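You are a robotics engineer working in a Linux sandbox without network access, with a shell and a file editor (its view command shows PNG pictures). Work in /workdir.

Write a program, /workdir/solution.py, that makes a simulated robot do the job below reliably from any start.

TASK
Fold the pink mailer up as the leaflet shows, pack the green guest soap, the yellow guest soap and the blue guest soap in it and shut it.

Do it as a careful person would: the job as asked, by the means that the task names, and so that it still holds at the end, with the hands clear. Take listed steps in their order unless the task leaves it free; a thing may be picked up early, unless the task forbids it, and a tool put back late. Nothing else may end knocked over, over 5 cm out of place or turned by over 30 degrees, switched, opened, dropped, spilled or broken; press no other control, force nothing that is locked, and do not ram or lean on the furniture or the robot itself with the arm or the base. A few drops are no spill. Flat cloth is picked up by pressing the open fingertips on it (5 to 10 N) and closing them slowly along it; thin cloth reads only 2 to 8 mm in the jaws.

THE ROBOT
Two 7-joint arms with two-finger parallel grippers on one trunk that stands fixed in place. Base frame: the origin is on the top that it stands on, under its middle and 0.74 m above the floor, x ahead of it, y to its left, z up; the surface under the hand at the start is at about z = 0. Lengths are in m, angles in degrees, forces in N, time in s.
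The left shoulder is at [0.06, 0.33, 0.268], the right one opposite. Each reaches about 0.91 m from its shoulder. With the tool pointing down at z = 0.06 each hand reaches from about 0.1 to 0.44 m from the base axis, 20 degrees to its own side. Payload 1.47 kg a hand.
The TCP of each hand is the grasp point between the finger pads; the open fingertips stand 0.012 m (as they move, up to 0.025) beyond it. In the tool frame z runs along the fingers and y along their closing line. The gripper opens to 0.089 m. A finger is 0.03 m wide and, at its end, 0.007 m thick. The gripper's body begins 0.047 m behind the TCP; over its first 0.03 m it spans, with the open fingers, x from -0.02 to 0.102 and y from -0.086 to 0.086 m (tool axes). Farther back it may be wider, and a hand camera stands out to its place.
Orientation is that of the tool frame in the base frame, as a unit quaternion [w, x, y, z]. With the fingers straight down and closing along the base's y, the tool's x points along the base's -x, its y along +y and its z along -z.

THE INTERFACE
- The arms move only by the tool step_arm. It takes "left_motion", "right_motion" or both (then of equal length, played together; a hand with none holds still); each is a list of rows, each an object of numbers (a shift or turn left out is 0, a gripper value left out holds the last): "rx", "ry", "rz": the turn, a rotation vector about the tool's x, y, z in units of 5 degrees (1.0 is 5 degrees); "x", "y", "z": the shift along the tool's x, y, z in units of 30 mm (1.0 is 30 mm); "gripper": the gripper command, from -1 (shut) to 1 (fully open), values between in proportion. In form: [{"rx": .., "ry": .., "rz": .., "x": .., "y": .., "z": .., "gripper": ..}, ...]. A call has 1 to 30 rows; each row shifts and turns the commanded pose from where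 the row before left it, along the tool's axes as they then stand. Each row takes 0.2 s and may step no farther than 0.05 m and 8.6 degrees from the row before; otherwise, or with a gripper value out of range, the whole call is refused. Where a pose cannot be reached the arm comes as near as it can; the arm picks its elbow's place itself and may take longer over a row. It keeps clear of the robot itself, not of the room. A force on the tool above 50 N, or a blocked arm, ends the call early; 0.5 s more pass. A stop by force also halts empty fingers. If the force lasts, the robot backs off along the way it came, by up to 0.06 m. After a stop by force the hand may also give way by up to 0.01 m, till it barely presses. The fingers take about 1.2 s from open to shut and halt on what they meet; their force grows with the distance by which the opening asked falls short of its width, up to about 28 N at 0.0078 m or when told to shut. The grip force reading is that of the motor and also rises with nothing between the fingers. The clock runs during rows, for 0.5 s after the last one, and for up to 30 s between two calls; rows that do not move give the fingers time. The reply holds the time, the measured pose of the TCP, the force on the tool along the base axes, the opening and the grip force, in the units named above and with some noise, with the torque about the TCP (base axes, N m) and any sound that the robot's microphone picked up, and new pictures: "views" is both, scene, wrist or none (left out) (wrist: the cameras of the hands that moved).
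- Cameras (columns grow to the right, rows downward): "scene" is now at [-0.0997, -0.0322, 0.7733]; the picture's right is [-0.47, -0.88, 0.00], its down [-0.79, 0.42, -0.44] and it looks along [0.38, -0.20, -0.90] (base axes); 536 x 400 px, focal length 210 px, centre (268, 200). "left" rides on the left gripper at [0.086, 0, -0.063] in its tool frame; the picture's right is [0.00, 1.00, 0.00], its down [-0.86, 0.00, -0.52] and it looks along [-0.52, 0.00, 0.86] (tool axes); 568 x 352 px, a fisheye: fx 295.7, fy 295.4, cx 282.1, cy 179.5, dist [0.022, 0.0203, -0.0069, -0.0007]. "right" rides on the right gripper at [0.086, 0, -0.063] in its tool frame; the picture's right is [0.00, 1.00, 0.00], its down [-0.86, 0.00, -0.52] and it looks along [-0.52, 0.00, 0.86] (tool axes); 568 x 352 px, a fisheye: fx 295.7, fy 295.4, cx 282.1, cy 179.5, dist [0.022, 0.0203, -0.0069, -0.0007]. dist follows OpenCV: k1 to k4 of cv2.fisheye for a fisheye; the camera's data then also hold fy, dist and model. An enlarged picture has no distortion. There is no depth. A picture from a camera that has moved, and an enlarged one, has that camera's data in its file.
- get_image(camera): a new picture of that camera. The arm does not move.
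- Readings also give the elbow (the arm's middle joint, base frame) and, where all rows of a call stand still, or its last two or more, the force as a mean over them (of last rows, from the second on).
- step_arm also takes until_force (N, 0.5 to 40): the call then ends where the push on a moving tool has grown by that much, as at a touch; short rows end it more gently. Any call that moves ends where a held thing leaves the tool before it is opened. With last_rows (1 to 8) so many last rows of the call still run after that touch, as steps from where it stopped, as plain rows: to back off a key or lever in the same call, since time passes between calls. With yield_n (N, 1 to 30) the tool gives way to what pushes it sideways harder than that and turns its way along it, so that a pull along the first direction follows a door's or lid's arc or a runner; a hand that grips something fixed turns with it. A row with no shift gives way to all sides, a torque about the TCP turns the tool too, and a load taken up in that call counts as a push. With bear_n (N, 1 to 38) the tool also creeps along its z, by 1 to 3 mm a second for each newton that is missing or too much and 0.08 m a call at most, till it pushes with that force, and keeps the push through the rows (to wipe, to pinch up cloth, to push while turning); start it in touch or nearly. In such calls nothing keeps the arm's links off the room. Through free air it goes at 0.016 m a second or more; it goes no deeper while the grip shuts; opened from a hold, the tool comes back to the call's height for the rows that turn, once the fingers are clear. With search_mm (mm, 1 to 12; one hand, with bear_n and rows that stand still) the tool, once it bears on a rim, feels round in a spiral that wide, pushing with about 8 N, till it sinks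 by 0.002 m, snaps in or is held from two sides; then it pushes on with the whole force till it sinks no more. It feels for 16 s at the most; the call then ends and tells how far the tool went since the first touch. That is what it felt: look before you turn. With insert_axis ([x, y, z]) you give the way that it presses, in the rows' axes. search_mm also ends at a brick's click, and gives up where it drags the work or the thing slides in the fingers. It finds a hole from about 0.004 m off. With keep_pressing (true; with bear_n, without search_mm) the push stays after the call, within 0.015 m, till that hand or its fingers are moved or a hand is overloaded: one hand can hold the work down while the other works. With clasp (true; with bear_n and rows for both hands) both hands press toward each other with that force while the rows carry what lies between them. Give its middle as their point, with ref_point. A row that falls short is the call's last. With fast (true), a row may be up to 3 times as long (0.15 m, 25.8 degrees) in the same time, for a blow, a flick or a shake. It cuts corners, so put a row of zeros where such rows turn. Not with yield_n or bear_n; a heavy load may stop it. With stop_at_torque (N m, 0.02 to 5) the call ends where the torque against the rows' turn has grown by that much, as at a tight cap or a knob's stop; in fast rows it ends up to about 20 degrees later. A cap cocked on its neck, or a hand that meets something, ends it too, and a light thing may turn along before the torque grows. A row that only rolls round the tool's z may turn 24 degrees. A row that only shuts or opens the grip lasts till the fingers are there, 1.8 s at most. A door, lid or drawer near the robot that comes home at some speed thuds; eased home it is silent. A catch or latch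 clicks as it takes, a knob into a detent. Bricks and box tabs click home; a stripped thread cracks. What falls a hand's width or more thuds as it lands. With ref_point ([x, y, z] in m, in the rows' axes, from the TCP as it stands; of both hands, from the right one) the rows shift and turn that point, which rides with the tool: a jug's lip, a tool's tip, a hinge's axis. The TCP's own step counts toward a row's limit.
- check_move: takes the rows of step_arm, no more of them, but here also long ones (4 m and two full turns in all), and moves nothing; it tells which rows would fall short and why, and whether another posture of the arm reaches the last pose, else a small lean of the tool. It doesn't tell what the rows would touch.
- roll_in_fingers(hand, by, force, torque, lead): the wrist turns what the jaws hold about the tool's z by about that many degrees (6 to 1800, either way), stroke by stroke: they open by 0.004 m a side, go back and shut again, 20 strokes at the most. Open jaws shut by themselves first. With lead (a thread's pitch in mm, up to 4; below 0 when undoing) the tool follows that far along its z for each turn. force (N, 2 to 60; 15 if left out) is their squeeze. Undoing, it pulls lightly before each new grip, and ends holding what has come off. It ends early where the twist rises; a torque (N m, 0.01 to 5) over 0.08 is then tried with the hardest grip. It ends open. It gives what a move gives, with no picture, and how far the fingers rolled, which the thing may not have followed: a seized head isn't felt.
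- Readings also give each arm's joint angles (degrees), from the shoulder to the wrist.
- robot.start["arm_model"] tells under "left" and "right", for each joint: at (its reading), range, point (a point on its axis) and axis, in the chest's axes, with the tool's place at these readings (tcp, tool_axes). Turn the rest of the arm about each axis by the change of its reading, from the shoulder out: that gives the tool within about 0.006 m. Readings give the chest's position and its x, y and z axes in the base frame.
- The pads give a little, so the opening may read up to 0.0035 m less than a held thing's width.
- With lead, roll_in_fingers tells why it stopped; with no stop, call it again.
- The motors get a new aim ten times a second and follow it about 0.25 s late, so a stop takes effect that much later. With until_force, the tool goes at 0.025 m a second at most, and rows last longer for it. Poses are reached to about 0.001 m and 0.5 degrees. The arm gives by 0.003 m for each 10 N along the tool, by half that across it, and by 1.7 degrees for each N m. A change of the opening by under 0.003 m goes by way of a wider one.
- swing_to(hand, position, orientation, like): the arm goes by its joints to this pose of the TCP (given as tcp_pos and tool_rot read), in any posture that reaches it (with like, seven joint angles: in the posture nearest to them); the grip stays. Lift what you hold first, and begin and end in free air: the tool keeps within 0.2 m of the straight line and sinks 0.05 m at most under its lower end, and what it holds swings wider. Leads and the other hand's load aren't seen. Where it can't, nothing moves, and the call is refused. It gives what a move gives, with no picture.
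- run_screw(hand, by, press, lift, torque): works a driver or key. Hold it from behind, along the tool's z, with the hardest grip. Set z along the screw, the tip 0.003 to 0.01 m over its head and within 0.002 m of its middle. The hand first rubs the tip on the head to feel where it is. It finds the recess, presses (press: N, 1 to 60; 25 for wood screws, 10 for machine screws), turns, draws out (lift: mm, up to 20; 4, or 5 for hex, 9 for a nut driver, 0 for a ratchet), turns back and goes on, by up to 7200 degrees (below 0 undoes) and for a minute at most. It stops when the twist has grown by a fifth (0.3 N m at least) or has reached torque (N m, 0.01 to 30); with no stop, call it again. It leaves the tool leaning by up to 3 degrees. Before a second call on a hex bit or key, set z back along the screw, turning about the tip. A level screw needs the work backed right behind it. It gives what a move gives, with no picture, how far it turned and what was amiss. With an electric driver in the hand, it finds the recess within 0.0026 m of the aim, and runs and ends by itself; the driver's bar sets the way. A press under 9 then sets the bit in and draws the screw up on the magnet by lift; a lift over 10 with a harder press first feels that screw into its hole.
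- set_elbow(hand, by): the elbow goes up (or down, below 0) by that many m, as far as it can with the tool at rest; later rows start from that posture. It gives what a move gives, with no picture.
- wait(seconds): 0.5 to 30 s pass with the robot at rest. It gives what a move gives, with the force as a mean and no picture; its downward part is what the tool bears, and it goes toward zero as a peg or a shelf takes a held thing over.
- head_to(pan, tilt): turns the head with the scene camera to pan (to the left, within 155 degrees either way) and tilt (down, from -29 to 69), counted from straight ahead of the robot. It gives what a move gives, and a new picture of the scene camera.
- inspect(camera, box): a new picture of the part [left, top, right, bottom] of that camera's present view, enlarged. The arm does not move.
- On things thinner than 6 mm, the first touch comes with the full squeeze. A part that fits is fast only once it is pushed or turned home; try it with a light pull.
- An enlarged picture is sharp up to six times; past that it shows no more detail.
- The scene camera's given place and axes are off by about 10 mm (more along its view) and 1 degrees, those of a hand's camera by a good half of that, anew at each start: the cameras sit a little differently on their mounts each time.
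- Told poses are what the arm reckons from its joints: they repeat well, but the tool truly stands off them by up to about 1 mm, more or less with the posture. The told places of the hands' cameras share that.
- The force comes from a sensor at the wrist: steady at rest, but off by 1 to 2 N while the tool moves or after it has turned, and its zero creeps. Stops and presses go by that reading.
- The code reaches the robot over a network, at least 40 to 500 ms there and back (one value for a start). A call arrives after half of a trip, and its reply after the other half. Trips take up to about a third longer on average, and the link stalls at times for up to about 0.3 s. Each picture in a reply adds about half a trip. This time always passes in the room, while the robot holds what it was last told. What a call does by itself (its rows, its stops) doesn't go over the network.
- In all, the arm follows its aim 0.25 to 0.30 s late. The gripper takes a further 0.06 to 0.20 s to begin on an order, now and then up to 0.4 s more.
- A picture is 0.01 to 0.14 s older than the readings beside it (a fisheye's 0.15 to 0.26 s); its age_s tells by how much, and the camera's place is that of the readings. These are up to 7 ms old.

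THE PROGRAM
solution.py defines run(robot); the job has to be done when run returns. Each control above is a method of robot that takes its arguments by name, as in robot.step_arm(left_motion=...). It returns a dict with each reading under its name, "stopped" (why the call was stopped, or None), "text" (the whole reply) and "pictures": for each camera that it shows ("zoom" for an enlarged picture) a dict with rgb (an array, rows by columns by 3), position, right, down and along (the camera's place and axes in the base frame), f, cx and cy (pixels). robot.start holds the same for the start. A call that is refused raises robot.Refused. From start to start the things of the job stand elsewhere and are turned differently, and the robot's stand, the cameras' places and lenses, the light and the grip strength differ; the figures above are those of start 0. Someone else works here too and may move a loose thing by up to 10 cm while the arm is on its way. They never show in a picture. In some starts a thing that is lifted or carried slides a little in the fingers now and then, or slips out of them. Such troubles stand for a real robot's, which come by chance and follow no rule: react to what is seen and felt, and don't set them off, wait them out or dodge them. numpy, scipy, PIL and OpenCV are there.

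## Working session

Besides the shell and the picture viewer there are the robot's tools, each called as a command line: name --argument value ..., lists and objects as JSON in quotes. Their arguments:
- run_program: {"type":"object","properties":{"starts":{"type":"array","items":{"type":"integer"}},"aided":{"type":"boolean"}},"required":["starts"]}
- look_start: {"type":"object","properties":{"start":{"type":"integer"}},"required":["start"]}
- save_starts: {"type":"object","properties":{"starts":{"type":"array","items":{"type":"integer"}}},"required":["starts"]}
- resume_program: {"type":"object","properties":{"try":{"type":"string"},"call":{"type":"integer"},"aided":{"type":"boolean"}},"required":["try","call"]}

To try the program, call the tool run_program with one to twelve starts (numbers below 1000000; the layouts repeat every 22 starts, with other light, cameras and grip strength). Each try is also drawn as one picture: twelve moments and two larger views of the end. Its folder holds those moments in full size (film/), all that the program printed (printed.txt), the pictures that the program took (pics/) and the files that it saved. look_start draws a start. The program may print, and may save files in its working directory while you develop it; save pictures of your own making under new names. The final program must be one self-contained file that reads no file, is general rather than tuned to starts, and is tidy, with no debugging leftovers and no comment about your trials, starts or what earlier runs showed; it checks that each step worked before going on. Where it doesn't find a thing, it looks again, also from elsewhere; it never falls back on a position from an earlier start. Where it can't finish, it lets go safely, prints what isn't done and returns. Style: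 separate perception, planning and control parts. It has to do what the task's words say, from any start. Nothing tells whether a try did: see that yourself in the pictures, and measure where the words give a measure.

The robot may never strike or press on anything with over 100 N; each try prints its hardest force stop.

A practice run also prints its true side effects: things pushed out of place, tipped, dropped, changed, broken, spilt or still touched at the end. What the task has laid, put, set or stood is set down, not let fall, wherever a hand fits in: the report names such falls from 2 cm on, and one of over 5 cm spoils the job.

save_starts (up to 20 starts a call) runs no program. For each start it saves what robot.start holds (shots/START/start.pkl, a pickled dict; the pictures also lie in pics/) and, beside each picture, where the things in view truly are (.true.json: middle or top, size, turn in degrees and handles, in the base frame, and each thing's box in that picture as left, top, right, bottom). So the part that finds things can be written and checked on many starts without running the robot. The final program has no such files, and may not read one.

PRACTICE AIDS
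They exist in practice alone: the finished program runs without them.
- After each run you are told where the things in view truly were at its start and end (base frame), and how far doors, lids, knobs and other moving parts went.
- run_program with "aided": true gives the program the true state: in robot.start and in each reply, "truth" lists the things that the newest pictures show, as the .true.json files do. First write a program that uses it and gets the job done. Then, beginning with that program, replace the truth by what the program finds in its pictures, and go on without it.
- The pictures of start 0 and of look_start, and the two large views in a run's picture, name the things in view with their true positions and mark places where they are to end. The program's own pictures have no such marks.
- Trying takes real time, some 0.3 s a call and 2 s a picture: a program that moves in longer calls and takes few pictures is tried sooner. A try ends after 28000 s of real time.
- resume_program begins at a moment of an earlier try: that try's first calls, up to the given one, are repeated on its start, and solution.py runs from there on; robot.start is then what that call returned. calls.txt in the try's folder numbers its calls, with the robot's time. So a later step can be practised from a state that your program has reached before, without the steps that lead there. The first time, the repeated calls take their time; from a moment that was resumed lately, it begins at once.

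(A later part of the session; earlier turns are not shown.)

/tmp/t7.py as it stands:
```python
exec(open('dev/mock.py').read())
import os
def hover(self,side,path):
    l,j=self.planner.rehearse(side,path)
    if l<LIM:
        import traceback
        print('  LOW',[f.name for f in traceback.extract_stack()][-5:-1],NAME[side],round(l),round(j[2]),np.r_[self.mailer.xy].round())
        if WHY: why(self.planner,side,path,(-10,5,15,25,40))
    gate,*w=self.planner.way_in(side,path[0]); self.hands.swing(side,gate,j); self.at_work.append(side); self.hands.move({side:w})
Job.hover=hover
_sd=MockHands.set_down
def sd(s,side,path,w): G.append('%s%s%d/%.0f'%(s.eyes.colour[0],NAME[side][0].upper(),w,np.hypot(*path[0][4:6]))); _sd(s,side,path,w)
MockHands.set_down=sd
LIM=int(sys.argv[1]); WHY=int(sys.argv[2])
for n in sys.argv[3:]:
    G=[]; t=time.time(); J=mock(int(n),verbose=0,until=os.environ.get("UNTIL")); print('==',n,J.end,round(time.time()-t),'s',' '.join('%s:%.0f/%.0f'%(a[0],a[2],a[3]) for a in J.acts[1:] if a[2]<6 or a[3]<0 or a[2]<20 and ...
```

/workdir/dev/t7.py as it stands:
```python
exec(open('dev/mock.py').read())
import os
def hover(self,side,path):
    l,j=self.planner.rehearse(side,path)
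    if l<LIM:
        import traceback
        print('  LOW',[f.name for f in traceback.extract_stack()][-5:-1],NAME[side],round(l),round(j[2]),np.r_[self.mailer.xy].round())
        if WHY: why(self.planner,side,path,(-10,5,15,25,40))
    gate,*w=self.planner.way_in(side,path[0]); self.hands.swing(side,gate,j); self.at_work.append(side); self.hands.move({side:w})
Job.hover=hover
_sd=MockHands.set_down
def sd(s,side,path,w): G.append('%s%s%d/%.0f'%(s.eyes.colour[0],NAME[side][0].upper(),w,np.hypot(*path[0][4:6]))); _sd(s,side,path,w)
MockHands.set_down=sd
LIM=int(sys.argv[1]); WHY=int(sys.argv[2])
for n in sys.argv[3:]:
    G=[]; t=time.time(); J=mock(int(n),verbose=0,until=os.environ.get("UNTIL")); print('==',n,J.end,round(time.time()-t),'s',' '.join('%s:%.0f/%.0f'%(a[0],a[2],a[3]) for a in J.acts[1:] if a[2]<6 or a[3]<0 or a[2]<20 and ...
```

```bash
cd /workdir && cat src/*.py > solution.py && python3 -c "import ast;ast.parse(open('solution.py').read())" && awk 'length>125{print FILENAME": "FNR}' src/*.py; python3 -m pyflakes solution.py 2>&1 | head; tail -5 /tmp/mock.txt; OMP_NUM_THREADS=1 N=4 python3 dev/soapeval.py 0 1 confirm | cut -c1-200; diff -r keep/src_114 src | grep '^>' | cut -c1-130; rm -rf keep/src_126; cp -r src keep/src_126; grep -c "DEV SHIM" solution.py; pgrep -f dev/t7.py
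```

```text
python3.13: No module named pyflakes
    self.eyes.find_soaps(self.eyes.all_views())
    ^^^^^^^^^^^^^^^^^^^^
AttributeError: 'MockEyes' object has no attribute 'find_soaps'
== 20 done 150 s  clasps 2 bR45/0 gL45/15 yL45/15 bR45/15 slowest 5
== 21 done 190 s  clasps 2 gL45/15 bR45/0 gL45/15 yL45/15 bR45/15 slowest 18
097_start13 0035 conf g rough [104, 143, 48]->[109, 138, 45]
098_start11 0062 conf y rough [94, 178, 68]->[98, 174, 67]
098_start25 0717 conf g rough [234, -360, -10]->[239, -361, -10]
0 confirm_soap {'ok': 102, 'rough': 3} mm [1.1 3.2 6.7] deg [0.5 1.5 3. ]
true [] 
box [] 
false 0 []
0.5 s a case
> LYING, ON_EDGE = np.ones(3), SOAP_SIZE[[0, 2, 1]] / SOAP_SIZE       # how a soap's stance stretches that shape
> def soap_contour(view, soap, stance):
>     outward, rim = np.trunc(1.001 * SOAP_RIM / SOAP_CORNERS[0]), SOAP_RIM * stance[:2]
>     heights = SOAP_SIZE[2] * stance[2] * (((soap.local(view.place[:2]) - rim) * outward).sum(1) < 0)
>     rings = [[np.column_stack([rim + way * by * outward, heights]) for by in (1.5, 3.5, 8)] for way in (-1, 1)]
> def sight_soap(view, colour, spots, stance):
>     pixels = view.pixels(np.column_stack([spots, np.full(len(spots), SOAP_SIZE[2] * stance[2])]))
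>         top = view.pixels(soap.placed(SOAP_TOP * stance))
>         inside, outside = lookup(body, soap_contour(view, soap, stance)).mean((1, 2))
>         if value > LEAST_LIKENESS + 0.1 * (stance is ON_EDGE):
>             whole = lookup(np.ones_like(body), soap_contour(view, Frame(*place), stance)[1, 1]).all()
>     def find_soaps(self, views, stance_if_lost=LYING):
>             stance = LYING if colour in known else stance_if_lost
>             seen = [one for view in views for one in sight_soap(view, colour, table.CELLS[table.open > 8], stance)]
>         """The soap and its stance as seen from right above it or, where glare blots it out, as seen before."""
>         seen = [(*one, stance) for stance, span in ((LYING, (-11, 11)), (ON_EDGE, (-33, 33)))
>                 for one in sight_soap(view, colour, soap.xy + block_points(span, span), stance)]
>         _, found, stance = max(seen, key=lambda one: one[0], default=(0, soap, LYING))
>         return found, stance
>     def approach(self, soap):
>         """The open hand comes straight down, but beside its arm's base it comes in under the shoulder from outside."""
>         pose = self.pose(self.squared(soap), 0, self.open)
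>         outward = pose[:2] - BASE[self.side]
>         aside = outward * np.clip(135 / np.linalg.norm(outward) - 1, 0, 0.13)
>         return [shifted(pose, aside, 60), shifted(pose, 0.6 * aside, 30), pose]
> 
>         """The grasps that have room at a soap, the plainest first; one that has failed there gets one more chance, last."""
>         failed = [kind for place, kind in self.failures if soap.off(place, 0) < 15]
>         choices = [Grasp(*kind) for kind in itertools.product(sides, quarters, leans, skews) if failed.count(kind) < 2]
>         choices.sort(key=lambda grasp: (grasp.kind in failed, sides.index(grasp.side),
> 
>     def tipping(self, colour, grasp):
>         """The path on which shut fingers, held as for a grasp, push a soap off its edge onto a free spot."""
>         soap, table = self.scene.soaps[colour], self.scene.table
>         for way in sorted((1, -1), key=lambda way: -table.at(table.open, soap.point(0, 33 * way))):
>             start, end, goal = (Frame(*soap.point(0, Y * way)[:2], soap.yaw) for Y in (-36, 12, 33))
>             path = [grasp.pose(place, lift, 0) for place, lift in ((start, 55), (start, 24), (end, 30))]
>             if (table.at(table.inset, goal.xy) > 25 and self.can_carry(grasp.side, path, 0)
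>                     and self._passes(colour, grasp, [(start, 9), (goal, 10)], 0)):
>                 return path
>         raise Blocked(f"there is no room to lay the {colour} soap flat")
>             raise Blocked("the arm has no room for that")
>         self.planner.failures.clear()           # with nothing else left, the grasps that failed may be tried again
>         self.eyes.find_soaps(self.eyes.all_views(), ON_EDGE)
>             self.planner.failures.append((self.scene.soaps[colour], grasp.kind))
>         self.reach(side, grasp.approach(self.scene.soaps[colour]) + path)
>         soap, stance = self.eyes.confirm_soap(NAME[side], colour)
>         if stance is ON_EDGE:
>             self.lay_flat(colour, grasp)
>             raise Trouble(f"the {colour} soap stood on its edge")
>         hands.move({side: grasp.approach(soap)[1:]}, 12)
>         return hands.aim[side]
> 
>     def lay_flat(self, colour, grasp):
>         path = self.planner.tipping(colour, grasp)
>         self.hands.grip(grasp.side, 0)
>         self.hands.move({grasp.side: path}, 5)
>         lid, front = lower_lid(self.mailer, side, 181), fold_front(self.mailer, side, 90, -25)
>         front = [at_height(lid[-1], 70), at_height(front[0], 70)] + front + front[:1]
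>         self.hold_by_rim(side, lid + front)
>         self.hands.move({side: lid}, 2)
>         self.hands.move({side: front}, 8)
0
```

run_program --starts '[78,79,80,81,82,83,84,85,86,87,88,89]'

```text
start 78: the program ran to its end; ended at 2046 s after 847 calls; force stops 0; side effects: none; picture: runs/126_start78/film.png
truly, at the start (base frame, m): pink mailer middle [0.155, 0.151, 0.002], turned -59.0 degrees; green guest soap middle [0.233, 0.556, 0.01], turned -136.0 degrees; pink mailer inside top [0.159, 0.153, 0.003], turned -59.0 degrees; yellow guest soap middle [0.13, 0.664, 0.01], turned 79.0 degrees; blue guest soap middle [0.348, -0.021, 0.01], turned -76.0 degrees; mailer leaflet middle [0.511, 0.195, 0.133], turned -91.0 degrees; pink mailer right lid wing middle [0.346, 0.138, 0.002], turned to 0.0 degrees (shut 90.0, open 0.0); pink mailer right back ear middle [0.284, 0.087, 0.002], turned to 0.0 degrees (shut 90.0, open 0.0); pink mailer tuck flap middle [0.349, 0.27, 0.002], turned to -0.0 degrees (shut 90.0, open 0.0); pink mailer lid middle [0.287, 0.232, 0.002], turned to -0.0 degrees (shut 90.0, open 0.0); pink mailer right inner wall middle [0.254, -0.01, 0.002], turned to 0.0 degrees (shut 90.0, open 0.0); pink mailer right wall top middle [0.239, 0.015, 0.002], turned to 0.0 degrees (shut 90.0, open 0.0); pink mailer right outer wall middle [0.223, 0.04, 0.002], turned to -0.0 degrees (shut 90.0, open 0.0); pink mailer back wall middle [0.222, 0.192, 0.002], turned to -0.0 degrees (shut 90.0, open 0.0); pink mailer right front ear middle [0.154, 0.007, 0.002], turned to -0.0 degrees (shut 90.0, open 0.0); pink mailer left lid wing middle [0.23, 0.327, 0.002], turned to 0.0 degrees (shut 90.0, open 0.0)
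truly, at the end (base frame, m): pink mailer middle [0.289, 0.147, 0.002], turned -90.0 degrees; pink mailer left wall top middle [0.289, 0.247, 0.055], turned to 85.1 degrees (shut 90.0, open 0.0); pink mailer lid middle [0.289, 0.147, 0.054], turned to 88.8 degrees (shut 90.0, open 0.0); pink mailer left lid wing middle [0.289, 0.237, 0.035], turned to 93.8 degrees (shut 90.0, open 0.0); pink mailer left inner wall middle [0.289, 0.243, 0.029], turned to 94.1 degrees (shut 90.0, open 0.0); pink mailer left outer wall middle [0.289, 0.25, 0.028], turned to 89.5 degrees (shut 90.0, open 0.0); pink mailer left front ear middle [0.259, 0.247, 0.028], turned to 89.4 degrees (shut 90.0, open 0.0); mailer leaflet middle [0.511, 0.195, 0.133], turned -91.0 degrees; pink mailer back wall middle [0.34, 0.147, 0.028], turned to 91.4 degrees (shut 90.0, open 0.0); pink mailer tuck flap middle [0.24, 0.147, 0.031], turned to 90.5 degrees (shut 90.0, open 0.0); pink mailer front wall middle [0.236, 0.147, 0.028], turned to 87.0 degrees (shut 90.0, open 0.0); pink mailer right wall top middle [0.289, 0.046, 0.055], turned to 87.5 degrees (shut 90.0, open 0.0); pink mailer right lid wing middle [0.289, 0.056, 0.035], turned to 95.1 degrees (shut 90.0, open 0.0); pink mailer right inner wall middle [0.289, 0.05, 0.029], turned to 91.7 degrees (shut 90.0, open 0.0); pink mailer right outer wall middle [0.289, 0.043, 0.028], turned to 89.5 degrees (shut 90.0, open 0.0); pink mailer right front ear middle [0.259, 0.047, 0.028], turned to 89.7 degrees (shut 90.0, open 0.0)
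truly, parts that move: pink mailer right lid wing turns from 90 (shut) to 0 (open) degrees: 0 at the start, 0 to 165 on the way, 95.1 at the end; pink mailer right back ear turns from 90 (shut) to 0 (open) degrees: 0 at the start, -24.7 to 163.3 on the way, 89.4 at the end; pink mailer tuck flap turns from 90 (shut) to 0 (open) degrees: -0 at the start, -0.8 to 116.4 on the way, 90.5 at the end; pink mailer lid turns from 90 (shut) to 0 (open) degrees: -0 at the start, -0 to 89.4 on the way, 88.8 at the end; pink mailer right inner wall turns from 90 (shut) to 0 (open) degrees: 0 at the start, 0 to 106.3 on the way, 91.7 at the end; pink mailer right wall top turns from 90 (shut) to 0 (open) degrees: 0 at the start, -0.4 to 91.8 on the way, 87.5 at the end; pink mailer right outer wall turns from 90 (shut) to 0 (open) degrees: -0 at the start, -0.1 to 90.5 on the way, 89.5 at the end; pink mailer back wall turns from 90 (shut) to 0 (open) degrees: -0 at the start, -0 to 146.5 on the way, 91.4 at the end
The mailer is folded, packed and shut.

start 79: the program ran to its end; ended at 2137 s after 885 calls; force stops 0; side effects: none; picture: runs/126_start79/film.png
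truly, at the start (base frame, m): pink mailer middle [0.146, -0.118, 0.002], turned -68.0 degrees; green guest soap middle [0.104, 0.143, 0.01], turned 48.0 degrees; pink mailer inside top [0.15, -0.116, 0.003], turned -68.0 degrees; yellow guest soap middle [0.284, 0.232, 0.01], turned -72.0 degrees; blue guest soap middle [0.224, -0.389, 0.01], turned -42.0 degrees; mailer leaflet middle [0.512, -0.21, 0.133], turned -94.0 degrees; pink mailer tuck flap middle [0.357, -0.034, 0.002], turned to -0.0 degrees (shut 90.0, open 0.0); coffee soap bar middle [0.378, 0.23, 0.029], turned -92.0 degrees; pink mailer left lid wing middle [0.249, 0.043, 0.002], turned to 0.0 degrees (shut 90.0, open 0.0); pink mailer lid middle [0.29, -0.061, 0.002], turned to -0.0 degrees (shut 90.0, open 0.0); pink mailer right lid wing middle [0.331, -0.164, 0.002], turned to 0.0 degrees (shut 90.0, open 0.0); pink mailer right back ear middle [0.262, -0.203, 0.002], turned to 0.0 degrees (shut 90.0, open 0.0); pink mailer right inner wall middle [0.215, -0.293, 0.002], turned to 0.0 degrees (shut 90.0, open 0.0); pink mailer right wall top middle [0.205, -0.266, 0.002], turned to 0.0 degrees (shut 90.0, open 0.0); pink mailer right outer wall middle [0.194, -0.238, 0.002], turned to -0.0 degrees (shut 90.0, open 0.0); pink mailer back wall middle [0.219, -0.089, 0.002], turned to -0.0 degrees (shut 90.0, open 0.0)
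truly, at the end (base frame, m): pink mailer middle [0.287, -0.145, 0.002], turned -90.0 degrees; pink mailer right wall top middle [0.286, -0.245, 0.055], turned to 83.2 degrees (shut 90.0, open 0.0); pink mailer lid middle [0.287, -0.145, 0.054], turned to 89.6 degrees (shut 90.0, open 0.0); pink mailer right lid wing middle [0.286, -0.235, 0.035], turned to 95.9 degrees (shut 90.0, open 0.0); pink mailer right inner wall middle [0.286, -0.242, 0.03], turned to 96.0 degrees (shut 90.0, open 0.0); pink mailer right outer wall middle [0.286, -0.249, 0.028], turned to 89.5 degrees (shut 90.0, open 0.0); coffee soap bar middle [0.378, 0.23, 0.029], turned -92.0 degrees; mailer leaflet middle [0.512, -0.21, 0.133], turned -94.0 degrees; pink mailer back wall middle [0.338, -0.146, 0.028], turned to 91.4 degrees (shut 90.0, open 0.0); pink mailer tuck flap middle [0.238, -0.145, 0.03], turned to 89.9 degrees (shut 90.0, open 0.0); pink mailer front wall middle [0.235, -0.145, 0.028], turned to 88.0 degrees (shut 90.0, open 0.0); pink mailer left wall top middle [0.288, -0.045, 0.055], turned to 86.4 degrees (shut 90.0, open 0.0); pink mailer left lid wing middle [0.287, -0.055, 0.035], turned to 94.3 degrees (shut 90.0, open 0.0); pink mailer left inner wall middle [0.288, -0.049, 0.029], turned to 92.8 degrees (shut 90.0, open 0.0); pink mailer left outer wall middle [0.288, -0.042, 0.028], turned to 89.5 degrees (shut 90.0, open 0.0); pink mailer left front ear middle [0.258, -0.045, 0.027], turned to 89.8 degrees (shut 90.0, open 0.0)
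truly, parts that move: pink mailer tuck flap turns from 90 (shut) to 0 (open) degrees: -0 at the start, -0.7 to 115 on the way, 89.9 at the end; pink mailer left lid wing turns from 90 (shut) to 0 (open) degrees: 0 at the start, 0 to 161.4 on the way, 94.3 at the end; pink mailer lid turns from 90 (shut) to 0 (open) degrees: -0 at the start, -0 to 90 on the way, 89.6 at the end; pink mailer right lid wing turns from 90 (shut) to 0 (open) degrees: 0 at the start, 0 to 164.2 on the way, 95.9 at the end; pink mailer right back ear turns from 90 (shut) to 0 (open) degrees: 0 at the start, -11.1 to 167.2 on the way, 89.7 at the end; pink mailer right inner wall turns from 90 (shut) to 0 (open) degrees: 0 at the start, 0 to 109.2 on the way, 96 at the end; pink mailer right wall top turns from 90 (shut) to 0 (open) degrees: 0 at the start, 0 to 97.3 on the way, 83.2 at the end; pink mailer right outer wall turns from 90 (shut) to 0 (open) degrees: -0 at the start, -0 to 90.3 on the way, 89.5 at the end
The mailer is folded, packed and shut.

start 80: the program ran to its end; ended at 2191 s after 946 calls; force stops 0; side effects: none; picture: runs/126_start80/film.png
truly, at the start (base frame, m): pink mailer middle [0.178, -0.127, 0.002], turned 109.0 degrees; green guest soap middle [0.093, -0.469, 0.01], turned 63.0 degrees; pink mailer inside top [0.175, -0.129, 0.003], turned 109.0 degrees; yellow guest soap middle [0.212, -0.416, 0.01], turned -77.0 degrees; blue guest soap middle [0.058, 0.168, 0.01], turned 107.0 degrees; pink mailer front wall middle [0.252, -0.103, 0.002], turned to 0.0 degrees (shut 90.0, open 0.0); pink mailer left front ear middle [0.29, -0.219, 0.002], turned to -0.0 degrees (shut 90.0, open 0.0); pink mailer right front ear middle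 [0.212, 0.013, 0.002], turned to -0.0 degrees (shut 90.0, open 0.0); pink mailer left outer wall middle [0.22, -0.251, 0.002], turned to -0.0 degrees (shut 90.0, open 0.0); pink mailer left wall top middle [0.23, -0.279, 0.002], turned to -0.0 degrees (shut 90.0, open 0.0); pink mailer left inner wall middle [0.239, -0.306, 0.002], turned to 0.0 degrees (shut 90.0, open 0.0); pink mailer right outer wall middle [0.137, -0.004, 0.002], turned to -0.0 degrees (shut 90.0, open 0.0); coffee soap bar middle [-0.128, -0.48, 0.029], turned 88.0 degrees
truly, at the end (base frame, m): pink mailer middle [0.264, -0.149, 0.002], turned -91.0 degrees; pink mailer right wall top middle [0.263, -0.249, 0.055], turned to 85.7 degrees (shut 90.0, open 0.0); pink mailer lid middle [0.265, -0.149, 0.054], turned to 88.9 degrees (shut 90.0, open 0.0); pink mailer right lid wing middle [0.263, -0.239, 0.035], turned to 95.4 degrees (shut 90.0, open 0.0); pink mailer right inner wall middle [0.263, -0.246, 0.029], turned to 93.5 degrees (shut 90.0, open 0.0); pink mailer right outer wall middle [0.263, -0.253, 0.028], turned to 89.5 degrees (shut 90.0, open 0.0); pink mailer right front ear middle [0.232, -0.249, 0.028], turned to 89.4 degrees (shut 90.0, open 0.0); pink mailer back wall middle [0.315, -0.15, 0.028], turned to 91.4 degrees (shut 90.0, open 0.0); pink mailer tuck flap middle [0.215, -0.148, 0.031], turned to 90.2 degrees (shut 90.0, open 0.0); pink mailer front wall middle [0.211, -0.148, 0.028], turned to 85.7 degrees (shut 90.0, open 0.0); pink mailer left wall top middle [0.266, -0.049, 0.055], turned to 86.2 degrees (shut 90.0, open 0.0); pink mailer left lid wing middle [0.265, -0.059, 0.035], turned to 94.3 degrees (shut 90.0, open 0.0); pink mailer left inner wall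 middle [0.266, -0.053, 0.029], turned to 93.0 degrees (shut 90.0, open 0.0); pink mailer left outer wall middle [0.266, -0.046, 0.028], turned to 89.5 degrees (shut 90.0, open 0.0); pink mailer left front ear middle [0.235, -0.049, 0.028], turned to 89.5 degrees (shut 90.0, open 0.0)
truly, parts that move: pink mailer front wall turns from 90 (shut) to 0 (open) degrees: 0 at the start, 0 to 145.7 on the way, 85.7 at the end; pink mailer left front ear turns from 90 (shut) to 0 (open) degrees: -0 at the start, -26.5 to 171.4 on the way, 89.5 at the end; pink mailer right front ear turns from 90 (shut) to 0 (open) degrees: -0 at the start, -26.5 to 172 on the way, 89.4 at the end; pink mailer left outer wall turns from 90 (shut) to 0 (open) degrees: -0 at the start, -0.1 to 90.6 on the way, 89.5 at the end; pink mailer left wall top turns from 90 (shut) to 0 (open) degrees: -0 at the start, -0.3 to 91.8 on the way, 86.2 at the end; pink mailer left inner wall turns from 90 (shut) to 0 (open) degrees: 0 at the start, 0 to 108.7 on the way, 93 at the end; pink mailer right outer wall turns from 90 (shut) to 0 (open) degrees: -0 at the start, -0 to 90.3 on the way, 89.5 at the end; pink mailer left back ear turns from 90 (shut) to 0 (open) degrees: 0 at the start, -27.8 to 164.9 on the way, 89.4 at the end
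The mailer is folded, packed and shut.

start 81: the program ran to its end; ended at 2283 s after 869 calls; force stops 0; side effects: none; picture: runs/126_start81/film.png
truly, at the start (base frame, m): pink mailer middle [0.145, -0.091, 0.002], turned -69.0 degrees; green guest soap middle [0.244, 0.174, 0.01], turned 36.0 degrees; pink mailer inside top [0.149, -0.09, 0.003], turned -69.0 degrees; yellow guest soap middle [0.104, 0.168, 0.01], turned -33.0 degrees; blue guest soap middle [0.209, -0.464, 0.01], turned -15.0 degrees; pink mailer tuck flap middle [0.357, -0.009, 0.002], turned to -0.0 degrees (shut 90.0, open 0.0); mailer leaflet middle [0.482, -0.213, 0.133], turned -104.0 degrees; pink mailer lid middle [0.289, -0.035, 0.002], turned to -0.0 degrees (shut 90.0, open 0.0); pink mailer right lid wing middle [0.33, -0.139, 0.002], turned to 0.0 degrees (shut 90.0, open 0.0); coffee soap bar middle [0.378, 0.23, 0.029], turned -92.0 degrees; pink mailer left lid wing middle [0.249, 0.069, 0.002], turned to 0.0 degrees (shut 90.0, open 0.0); pink mailer back wall middle [0.218, -0.063, 0.002], turned to -0.0 degrees (shut 90.0, open 0.0); pink mailer right back ear middle [0.261, -0.177, 0.002], turned to 0.0 degrees (shut 90.0, open 0.0); pink mailer right inner wall middle [0.213, -0.267, 0.002], turned to 0.0 degrees (shut 90.0, open 0.0); pink mailer left back ear middle [0.172, 0.051, 0.002], turned to 0.0 degrees (shut 90.0, open 0.0); pink mailer right wall top middle [0.203, -0.24, 0.002], turned to 0.0 degrees (shut 90.0, open 0.0)
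truly, at the end (base frame, m): pink mailer middle [0.285, -0.148, 0.002], turned -91.0 degrees; pink mailer right wall top middle [0.284, -0.248, 0.055], turned to 85.2 degrees (shut 90.0, open 0.0); pink mailer lid middle [0.285, -0.148, 0.053], turned to 90.1 degrees (shut 90.0, open 0.0); pink mailer right lid wing middle [0.284, -0.238, 0.034], turned to 96.7 degrees (shut 90.0, open 0.0); mailer leaflet middle [0.482, -0.213, 0.133], turned -104.0 degrees; pink mailer right inner wall middle [0.284, -0.244, 0.029], turned to 94.0 degrees (shut 90.0, open 0.0); pink mailer right outer wall middle [0.284, -0.252, 0.028], turned to 89.5 degrees (shut 90.0, open 0.0); coffee soap bar middle [0.378, 0.23, 0.029], turned -92.0 degrees; pink mailer back wall middle [0.336, -0.149, 0.028], turned to 91.4 degrees (shut 90.0, open 0.0); pink mailer tuck flap middle [0.236, -0.147, 0.029], turned to 89.4 degrees (shut 90.0, open 0.0); pink mailer front wall middle [0.233, -0.147, 0.028], turned to 89.0 degrees (shut 90.0, open 0.0); pink mailer left wall top middle [0.286, -0.048, 0.055], turned to 86.6 degrees (shut 90.0, open 0.0); pink mailer left lid wing middle [0.286, -0.057, 0.034], turned to 94.4 degrees (shut 90.0, open 0.0); pink mailer left inner wall middle [0.286, -0.052, 0.029], turned to 92.6 degrees (shut 90.0, open 0.0); pink mailer left outer wall middle [0.286, -0.044, 0.028], turned to 89.5 degrees (shut 90.0, open 0.0); pink mailer left front ear middle [0.257, -0.048, 0.027], turned to 89.7 degrees (shut 90.0, open 0.0)
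truly, parts that move: pink mailer tuck flap turns from 90 (shut) to 0 (open) degrees: -0 at the start, -0.2 to 116.4 on the way, 89.4 at the end; pink mailer lid turns from 90 (shut) to 0 (open) degrees: -0 at the start, -0 to 90.3 on the way, 90.1 at the end; pink mailer right lid wing turns from 90 (shut) to 0 (open) degrees: 0 at the start, 0 to 164.8 on the way, 96.7 at the end; pink mailer left lid wing turns from 90 (shut) to 0 (open) degrees: 0 at the start, 0 to 161.6 on the way, 94.4 at the end; pink mailer back wall turns from 90 (shut) to 0 (open) degrees: -0 at the start, -0 to 146.3 on the way, 91.4 at the end; pink mailer right back ear turns from 90 (shut) to 0 (open) degrees: 0 at the start, -11.2 to 170.5 on the way, 89.8 at the end; pink mailer right inner wall turns from 90 (shut) to 0 (open) degrees: 0 at the start, 0 to 108.7 on the way, 94 at the end; pink mailer left back ear turns from 90 (shut) to 0 (open) degrees: 0 at the start, -24.2 to 165.4 on the way, 89.4 at the end
The mailer is folded, packed and shut.

start 82: the program ran to its end; ended at 2425 s after 920 calls; force stops 0; side effects: none; picture: runs/126_start82/film.png
truly, at the start (base frame, m): pink mailer middle [0.143, -0.046, 0.002], turned -88.0 degrees; green guest soap middle [0.342, 0.171, 0.01], turned -135.0 degrees; pink mailer inside top [0.147, -0.045, 0.003], turned -88.0 degrees; yellow guest soap middle [0.183, 0.256, 0.01], turned 6.0 degrees; blue guest soap middle [0.217, -0.326, 0.01], turned 120.0 degrees; coffee soap bar middle [0.378, 0.33, 0.029], turned -92.0 degrees; mailer leaflet middle [0.503, -0.093, 0.133], turned -93.0 degrees; pink mailer left lid wing middle [0.294, 0.072, 0.002], turned to 0.0 degrees (shut 90.0, open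 0.0); pink mailer tuck flap middle [0.371, -0.036, 0.002], turned to -0.0 degrees (shut 90.0, open 0.0); pink mailer left back ear middle [0.215, 0.08, 0.002], turned to 0.0 degrees (shut 90.0, open 0.0); pink mailer lid middle [0.298, -0.039, 0.002], turned to -0.0 degrees (shut 90.0, open 0.0); pink mailer right lid wing middle [0.303, -0.15, 0.002], turned to 0.0 degrees (shut 90.0, open 0.0); pink mailer left inner wall middle [0.135, 0.143, 0.002], turned to 0.0 degrees (shut 90.0, open 0.0); pink mailer left wall top middle [0.137, 0.114, 0.002], turned to -0.0 degrees (shut 90.0, open 0.0); pink mailer left outer wall middle [0.138, 0.084, 0.002], turned to -0.0 degrees (shut 90.0, open 0.0); pink mailer back wall middle [0.222, -0.042, 0.002], turned to -0.0 degrees (shut 90.0, open 0.0)
truly, at the end (base frame, m): pink mailer middle [0.274, -0.092, 0.002], turned -90.0 degrees; green guest soap middle [0.303, 0.395, 0.01], turned 15.0 degrees; pink mailer inside top [0.278, -0.092, 0.003], turned -90.0 degrees; yellow guest soap middle [0.278, -0.091, 0.013], turned 180.0 degrees; blue guest soap middle [0.277, -0.148, 0.013], turned 0.0 degrees; pink mailer tuck flap middle [0.323, -0.092, 0.177], turned to -0.0 degrees (shut 90.0, open 0.0); pink mailer right lid wing middle [0.327, -0.203, 0.105], turned to 0.0 degrees (shut 90.0, open 0.0); pink mailer lid middle [0.327, -0.092, 0.104], turned to 6.9 degrees (shut 90.0, open 0.0); pink mailer right wall top middle [0.274, -0.192, 0.055], turned to 85.2 degrees (shut 90.0, open 0.0); pink mailer right inner wall middle [0.274, -0.188, 0.029], turned to 94.0 degrees (shut 90.0, open 0.0); pink mailer right outer wall middle [0.274, -0.196, 0.028], turned to 89.4 degrees (shut 90.0, open 0.0); pink mailer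 left lid wing middle [0.327, 0.019, 0.105], turned to 0.0 degrees (shut 90.0, open 0.0); coffee soap bar middle [0.378, 0.33, 0.029], turned -92.0 degrees; pink mailer back wall middle [0.328, -0.092, 0.028], turned to 86.1 degrees (shut 90.0, open 0.0); mailer leaflet middle [0.503, -0.093, 0.133], turned -93.0 degrees; pink mailer front wall middle [0.222, -0.092, 0.028], turned to 88.8 degrees (shut 90.0, open 0.0)
truly, parts that move: pink mailer left lid wing turns from 90 (shut) to 0 (open) degrees: 0 at the start, 0 to 0 on the way, 0 at the end; pink mailer tuck flap turns from 90 (shut) to 0 (open) degrees: -0 at the start, -0.4 to 3.5 on the way, -0 at the end; pink mailer left back ear turns from 90 (shut) to 0 (open) degrees: 0 at the start, -23.4 to 164.7 on the way, 89.5 at the end; pink mailer lid turns from 90 (shut) to 0 (open) degrees: -0 at the start, -0 to 19 on the way, 6.9 at the end; pink mailer right lid wing turns from 90 (shut) to 0 (open) degrees: 0 at the start, 0 to 0 on the way, 0 at the end; pink mailer left inner wall turns from 90 (shut) to 0 (open) degrees: 0 at the start, 0 to 107.6 on the way, 93.8 at the end; pink mailer left wall top turns from 90 (shut) to 0 (open) degrees: -0 at the start, -0.4 to 92.5 on the way, 85.4 at the end; pink mailer left outer wall turns from 90 (shut) to 0 (open) degrees: -0 at the start, -0 to 90.8 on the way, 89.5 at the end
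Not done, nor anything after it: packing the soaps: green.

start 83: the program ran to its end; ended at 2047 s after 871 calls; force stops 0; side effects: none; picture: runs/126_start83/film.png
truly, at the start (base frame, m): pink mailer middle [0.146, -0.009, 0.002], turned -96.0 degrees; green guest soap middle [0.308, 0.194, 0.01], turned 11.0 degrees; pink mailer inside top [0.15, -0.009, 0.003], turned -96.0 degrees; yellow guest soap middle [0.191, 0.273, 0.01], turned -173.0 degrees; blue guest soap middle [0.37, -0.271, 0.01], turned -147.0 degrees; coffee soap bar middle [0.378, 0.33, 0.029], turned -92.0 degrees; mailer leaflet middle [0.503, 0.03, 0.133], turned -81.0 degrees; pink mailer tuck flap middle [0.372, -0.033, 0.002], turned to -0.0 degrees (shut 90.0, open 0.0); pink mailer right lid wing middle [0.289, -0.136, 0.002], turned to 0.0 degrees (shut 90.0, open 0.0); pink mailer lid middle [0.3, -0.025, 0.002], turned to -0.0 degrees (shut 90.0, open 0.0); pink mailer right back ear middle [0.209, -0.139, 0.002], turned to 0.0 degrees (shut 90.0, open 0.0); pink mailer back wall middle [0.224, -0.017, 0.002], turned to -0.0 degrees (shut 90.0, open 0.0); pink mailer left lid wing middle [0.312, 0.085, 0.002], turned to 0.0 degrees (shut 90.0, open 0.0); pink mailer left back ear middle [0.235, 0.105, 0.002], turned to 0.0 degrees (shut 90.0, open 0.0); pink mailer left inner wall middle [0.166, 0.179, 0.002], turned to 0.0 degrees (shut 90.0, open 0.0); pink mailer right outer wall middle [0.132, -0.138, 0.002], turned to -0.0 degrees (shut 90.0, open 0.0)
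truly, at the end (base frame, m): pink mailer middle [0.287, -0.148, 0.002], turned -91.0 degrees; pink mailer right wall top middle [0.286, -0.248, 0.055], turned to 87.1 degrees (shut 90.0, open 0.0); pink mailer lid middle [0.287, -0.148, 0.054], turned to 89.3 degrees (shut 90.0, open 0.0); pink mailer right lid wing middle [0.286, -0.238, 0.035], turned to 95.8 degrees (shut 90.0, open 0.0); pink mailer right inner wall middle [0.286, -0.244, 0.029], turned to 92.2 degrees (shut 90.0, open 0.0); pink mailer right outer wall middle [0.286, -0.252, 0.028], turned to 89.5 degrees (shut 90.0, open 0.0); pink mailer back wall middle [0.338, -0.149, 0.028], turned to 91.4 degrees (shut 90.0, open 0.0); coffee soap bar middle [0.378, 0.33, 0.029], turned -92.0 degrees; pink mailer tuck flap middle [0.238, -0.147, 0.03], turned to 90.1 degrees (shut 90.0, open 0.0); pink mailer front wall middle [0.234, -0.147, 0.028], turned to 87.7 degrees (shut 90.0, open 0.0); pink mailer left wall top middle [0.288, -0.048, 0.055], turned to 87.1 degrees (shut 90.0, open 0.0); pink mailer left lid wing middle [0.288, -0.057, 0.035], turned to 92.0 degrees (shut 90.0, open 0.0); pink mailer left inner wall middle [0.288, -0.052, 0.029], turned to 92.1 degrees (shut 90.0, open 0.0); pink mailer left outer wall middle [0.288, -0.044, 0.028], turned to 89.5 degrees (shut 90.0, open 0.0); pink mailer left front ear middle [0.258, -0.048, 0.028], turned to 89.7 degrees (shut 90.0, open 0.0); mailer leaflet middle [0.503, 0.03, 0.133], turned -81.0 degrees
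truly, parts that move: pink mailer tuck flap turns from 90 (shut) to 0 (open) degrees: -0 at the start, -0.3 to 115.2 on the way, 90.1 at the end; pink mailer right lid wing turns from 90 (shut) to 0 (open) degrees: 0 at the start, 0 to 163.9 on the way, 95.8 at the end; pink mailer lid turns from 90 (shut) to 0 (open) degrees: -0 at the start, -0 to 89.7 on the way, 89.3 at the end; pink mailer right back ear turns from 90 (shut) to 0 (open) degrees: 0 at the start, -24.1 to 168.3 on the way, 89.4 at the end; pink mailer back wall turns from 90 (shut) to 0 (open) degrees: -0 at the start, -0 to 146.3 on the way, 91.4 at the end; pink mailer left lid wing turns from 90 (shut) to 0 (open) degrees: 0 at the start, 0 to 162.3 on the way, 92 at the end; pink mailer left back ear turns from 90 (shut) to 0 (open) degrees: 0 at the start, -24.1 to 165.2 on the way, 89.4 at the end; pink mailer left inner wall turns from 90 (shut) to 0 (open) degrees: 0 at the start, 0 to 107.8 on the way, 92.1 at the end
pack one: the arm has no room for that
pack one: the arm has no room for that
The mailer is folded, packed and shut.

start 84: the program ran to its end; ended at 1957 s after 824 calls; force stops 0; side effects: none; picture: runs/126_start84/film.png
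truly, at the start (base frame, m): pink mailer middle [0.125, 0.064, 0.002], turned -83.0 degrees; green guest soap middle [0.159, 0.512, 0.01], turned -73.0 degrees; pink mailer inside top [0.129, 0.065, 0.003], turned -83.0 degrees; yellow guest soap middle [0.05, 0.492, 0.01], turned -137.0 degrees; blue guest soap middle [0.275, -0.237, 0.01], turned -85.0 degrees; mailer leaflet middle [0.493, 0.171, 0.133], turned -97.0 degrees; pink mailer tuck flap middle [0.35, 0.091, 0.002], turned to -0.0 degrees (shut 90.0, open 0.0); pink mailer right lid wing middle [0.292, -0.028, 0.002], turned to 0.0 degrees (shut 90.0, open 0.0); pink mailer lid middle [0.278, 0.082, 0.002], turned to 0.0 degrees (shut 90.0, open 0.0); pink mailer left lid wing middle [0.266, 0.193, 0.002], turned to 0.0 degrees (shut 90.0, open 0.0); pink mailer right back ear middle [0.215, -0.048, 0.002], turned to 0.0 degrees (shut 90.0, open 0.0); pink mailer back wall middle [0.202, 0.073, 0.002], turned to 0.0 degrees (shut 90.0, open 0.0)
truly, at the end (base frame, m): pink mailer middle [0.287, 0.148, 0.002], turned -90.0 degrees; pink mailer left wall top middle [0.287, 0.248, 0.055], turned to 84.4 degrees (shut 90.0, open 0.0); pink mailer lid middle [0.288, 0.148, 0.054], turned to 89.0 degrees (shut 90.0, open 0.0); pink mailer left lid wing middle [0.286, 0.238, 0.035], turned to 95.1 degrees (shut 90.0, open 0.0); pink mailer left inner wall middle [0.287, 0.244, 0.03], turned to 94.8 degrees (shut 90.0, open 0.0); pink mailer left outer wall middle [0.287, 0.251, 0.028], turned to 89.5 degrees (shut 90.0, open 0.0); pink mailer left front ear middle [0.256, 0.248, 0.028], turned to 89.4 degrees (shut 90.0, open 0.0); mailer leaflet middle [0.493, 0.171, 0.133], turned -97.0 degrees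; pink mailer back wall middle [0.338, 0.148, 0.028], turned to 91.4 degrees (shut 90.0, open 0.0); pink mailer tuck flap middle [0.238, 0.147, 0.031], turned to 90.3 degrees (shut 90.0, open 0.0); pink mailer front wall middle [0.234, 0.147, 0.028], turned to 86.7 degrees (shut 90.0, open 0.0); pink mailer right wall top middle [0.288, 0.048, 0.055], turned to 86.3 degrees (shut 90.0, open 0.0); pink mailer right lid wing middle [0.288, 0.058, 0.035], turned to 96.1 degrees (shut 90.0, open 0.0); pink mailer right inner wall middle [0.288, 0.051, 0.029], turned to 92.9 degrees (shut 90.0, open 0.0); pink mailer right outer wall middle [0.288, 0.044, 0.028], turned to 89.5 degrees (shut 90.0, open 0.0); pink mailer right front ear middle [0.258, 0.048, 0.028], turned to 89.7 degrees (shut 90.0, open 0.0)
truly, parts that move: pink mailer tuck flap turns from 90 (shut) to 0 (open) degrees: -0 at the start, -0.1 to 114.8 on the way, 90.3 at the end; pink mailer right lid wing turns from 90 (shut) to 0 (open) degrees: 0 at the start, 0 to 164.3 on the way, 96.1 at the end; pink mailer lid turns from 90 (shut) to 0 (open) degrees: 0 at the start, 0 to 89.2 on the way, 89 at the end; pink mailer left lid wing turns from 90 (shut) to 0 (open) degrees: 0 at the start, 0 to 162.9 on the way, 95.1 at the end; pink mailer right back ear turns from 90 (shut) to 0 (open) degrees: 0 at the start, -23.8 to 164.7 on the way, 89.4 at the end; pink mailer back wall turns from 90 (shut) to 0 (open) degrees: 0 at the start, 0 to 146.2 on the way, 91.4 at the end; pink mailer left back ear turns from 90 (shut) to 0 (open) degrees: 0 at the start, -23.8 to 166.4 on the way, 89.4 at the end; pink mailer left inner wall turns from 90 (shut) to 0 (open) degrees: -0 at the start, -0 to 109.1 on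 the way, 94.8 at the end
The mailer is folded, packed and shut.

start 85: the program ran to its end; ended at 2264 s after 997 calls; force stops 1, the hardest at 52 N; side effects: none; picture: runs/126_start85/film.png
truly, at the start (base frame, m): pink mailer middle [0.211, -0.078, 0.002], turned 102.0 degrees; green guest soap middle [0.2, -0.417, 0.01], turned -145.0 degrees; pink mailer inside top [0.207, -0.078, 0.003], turned 102.0 degrees; yellow guest soap middle [0.29, -0.405, 0.01], turned 84.0 degrees; blue guest soap middle [0.225, 0.336, 0.01], turned 30.0 degrees; pink mailer front wall middle [0.287, -0.061, 0.002], turned to 0.0 degrees (shut 90.0, open 0.0); pink mailer left front ear middle [0.312, -0.181, 0.002], turned to -0.0 degrees (shut 90.0, open 0.0); pink mailer right front ear middle [0.26, 0.058, 0.002], turned to -0.0 degrees (shut 90.0, open 0.0); pink mailer left outer wall middle [0.239, -0.205, 0.002], turned to -0.0 degrees (shut 90.0, open 0.0); pink mailer right outer wall middle [0.183, 0.049, 0.002], turned to -0.0 degrees (shut 90.0, open 0.0); pink mailer left wall top middle [0.246, -0.234, 0.002], turned to -0.0 degrees (shut 90.0, open 0.0); pink mailer right wall top middle [0.177, 0.078, 0.002], turned to 0.0 degrees (shut 90.0, open 0.0); coffee soap bar middle [-0.028, -0.48, 0.029], turned 88.0 degrees; pink mailer back wall middle [0.135, -0.094, 0.002], turned to -0.0 degrees (shut 90.0, open 0.0); pink mailer left inner wall middle [0.252, -0.262, 0.002], turned to 0.0 degrees (shut 90.0, open 0.0); pink mailer right inner wall middle [0.171, 0.107, 0.002], turned to 0.0 degrees (shut 90.0, open 0.0)
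truly, at the end (base frame, m): pink mailer middle [0.287, -0.147, 0.002], turned -91.0 degrees; pink mailer right wall top middle [0.286, -0.247, 0.055], turned to 85.6 degrees (shut 90.0, open 0.0); pink mailer lid middle [0.287, -0.147, 0.053], turned to 89.8 degrees (shut 90.0, open 0.0); pink mailer right lid wing middle [0.286, -0.237, 0.034], turned to 95.8 degrees (shut 90.0, open 0.0); pink mailer right inner wall middle [0.286, -0.243, 0.029], turned to 93.6 degrees (shut 90.0, open 0.0); pink mailer right outer wall middle [0.285, -0.25, 0.028], turned to 89.5 degrees (shut 90.0, open 0.0); pink mailer back wall middle [0.338, -0.147, 0.028], turned to 91.4 degrees (shut 90.0, open 0.0); pink mailer tuck flap middle [0.238, -0.146, 0.029], turned to 89.7 degrees (shut 90.0, open 0.0); pink mailer front wall middle [0.235, -0.146, 0.028], turned to 88.7 degrees (shut 90.0, open 0.0); pink mailer left wall top middle [0.289, -0.046, 0.055], turned to 86.2 degrees (shut 90.0, open 0.0); pink mailer left lid wing middle [0.288, -0.056, 0.034], turned to 93.8 degrees (shut 90.0, open 0.0); pink mailer left inner wall middle [0.289, -0.05, 0.029], turned to 93.0 degrees (shut 90.0, open 0.0); pink mailer left outer wall middle [0.289, -0.043, 0.028], turned to 89.5 degrees (shut 90.0, open 0.0); pink mailer left front ear middle [0.259, -0.046, 0.027], turned to 89.5 degrees (shut 90.0, open 0.0)
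truly, parts that move: pink mailer front wall turns from 90 (shut) to 0 (open) degrees: 0 at the start, 0 to 145.8 on the way, 88.7 at the end; pink mailer left front ear turns from 90 (shut) to 0 (open) degrees: -0 at the start, -26.9 to 171.3 on the way, 89.5 at the end; pink mailer right front ear turns from 90 (shut) to 0 (open) degrees: -0 at the start, -26.9 to 170.5 on the way, 89.4 at the end; pink mailer left outer wall turns from 90 (shut) to 0 (open) degrees: -0 at the start, -0.1 to 90.5 on the way, 89.5 at the end; pink mailer right outer wall turns from 90 (shut) to 0 (open) degrees: -0 at the start, -0 to 90.7 on the way, 89.5 at the end; pink mailer left wall top turns from 90 (shut) to 0 (open) degrees: -0 at the start, -0.4 to 90.7 on the way, 86.2 at the end; pink mailer right wall top turns from 90 (shut) to 0 (open) degrees: 0 at the start, -0.1 to 90.7 on the way, 85.6 at the end; pink mailer back wall turns from 90 (shut) to 0 (open) degrees: -0 at the start, -0 to 147 on the way, 91.4 at the end
fold back: stopped in row 3 (left hand): the force on the tool passed its limit at 52 N (the readings are from after the stop); the commanded pose is now the measured one
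pack one: the fingers did not close on the soap
pack one: stopped in row 8 (right hand): the held thing left the tool; the commanded pose is now the measured one
The mailer is folded, packed and shut.

start 86: the program ran to its end; ended at 1962 s after 828 calls; force stops 0; side effects: none; picture: runs/126_start86/film.png
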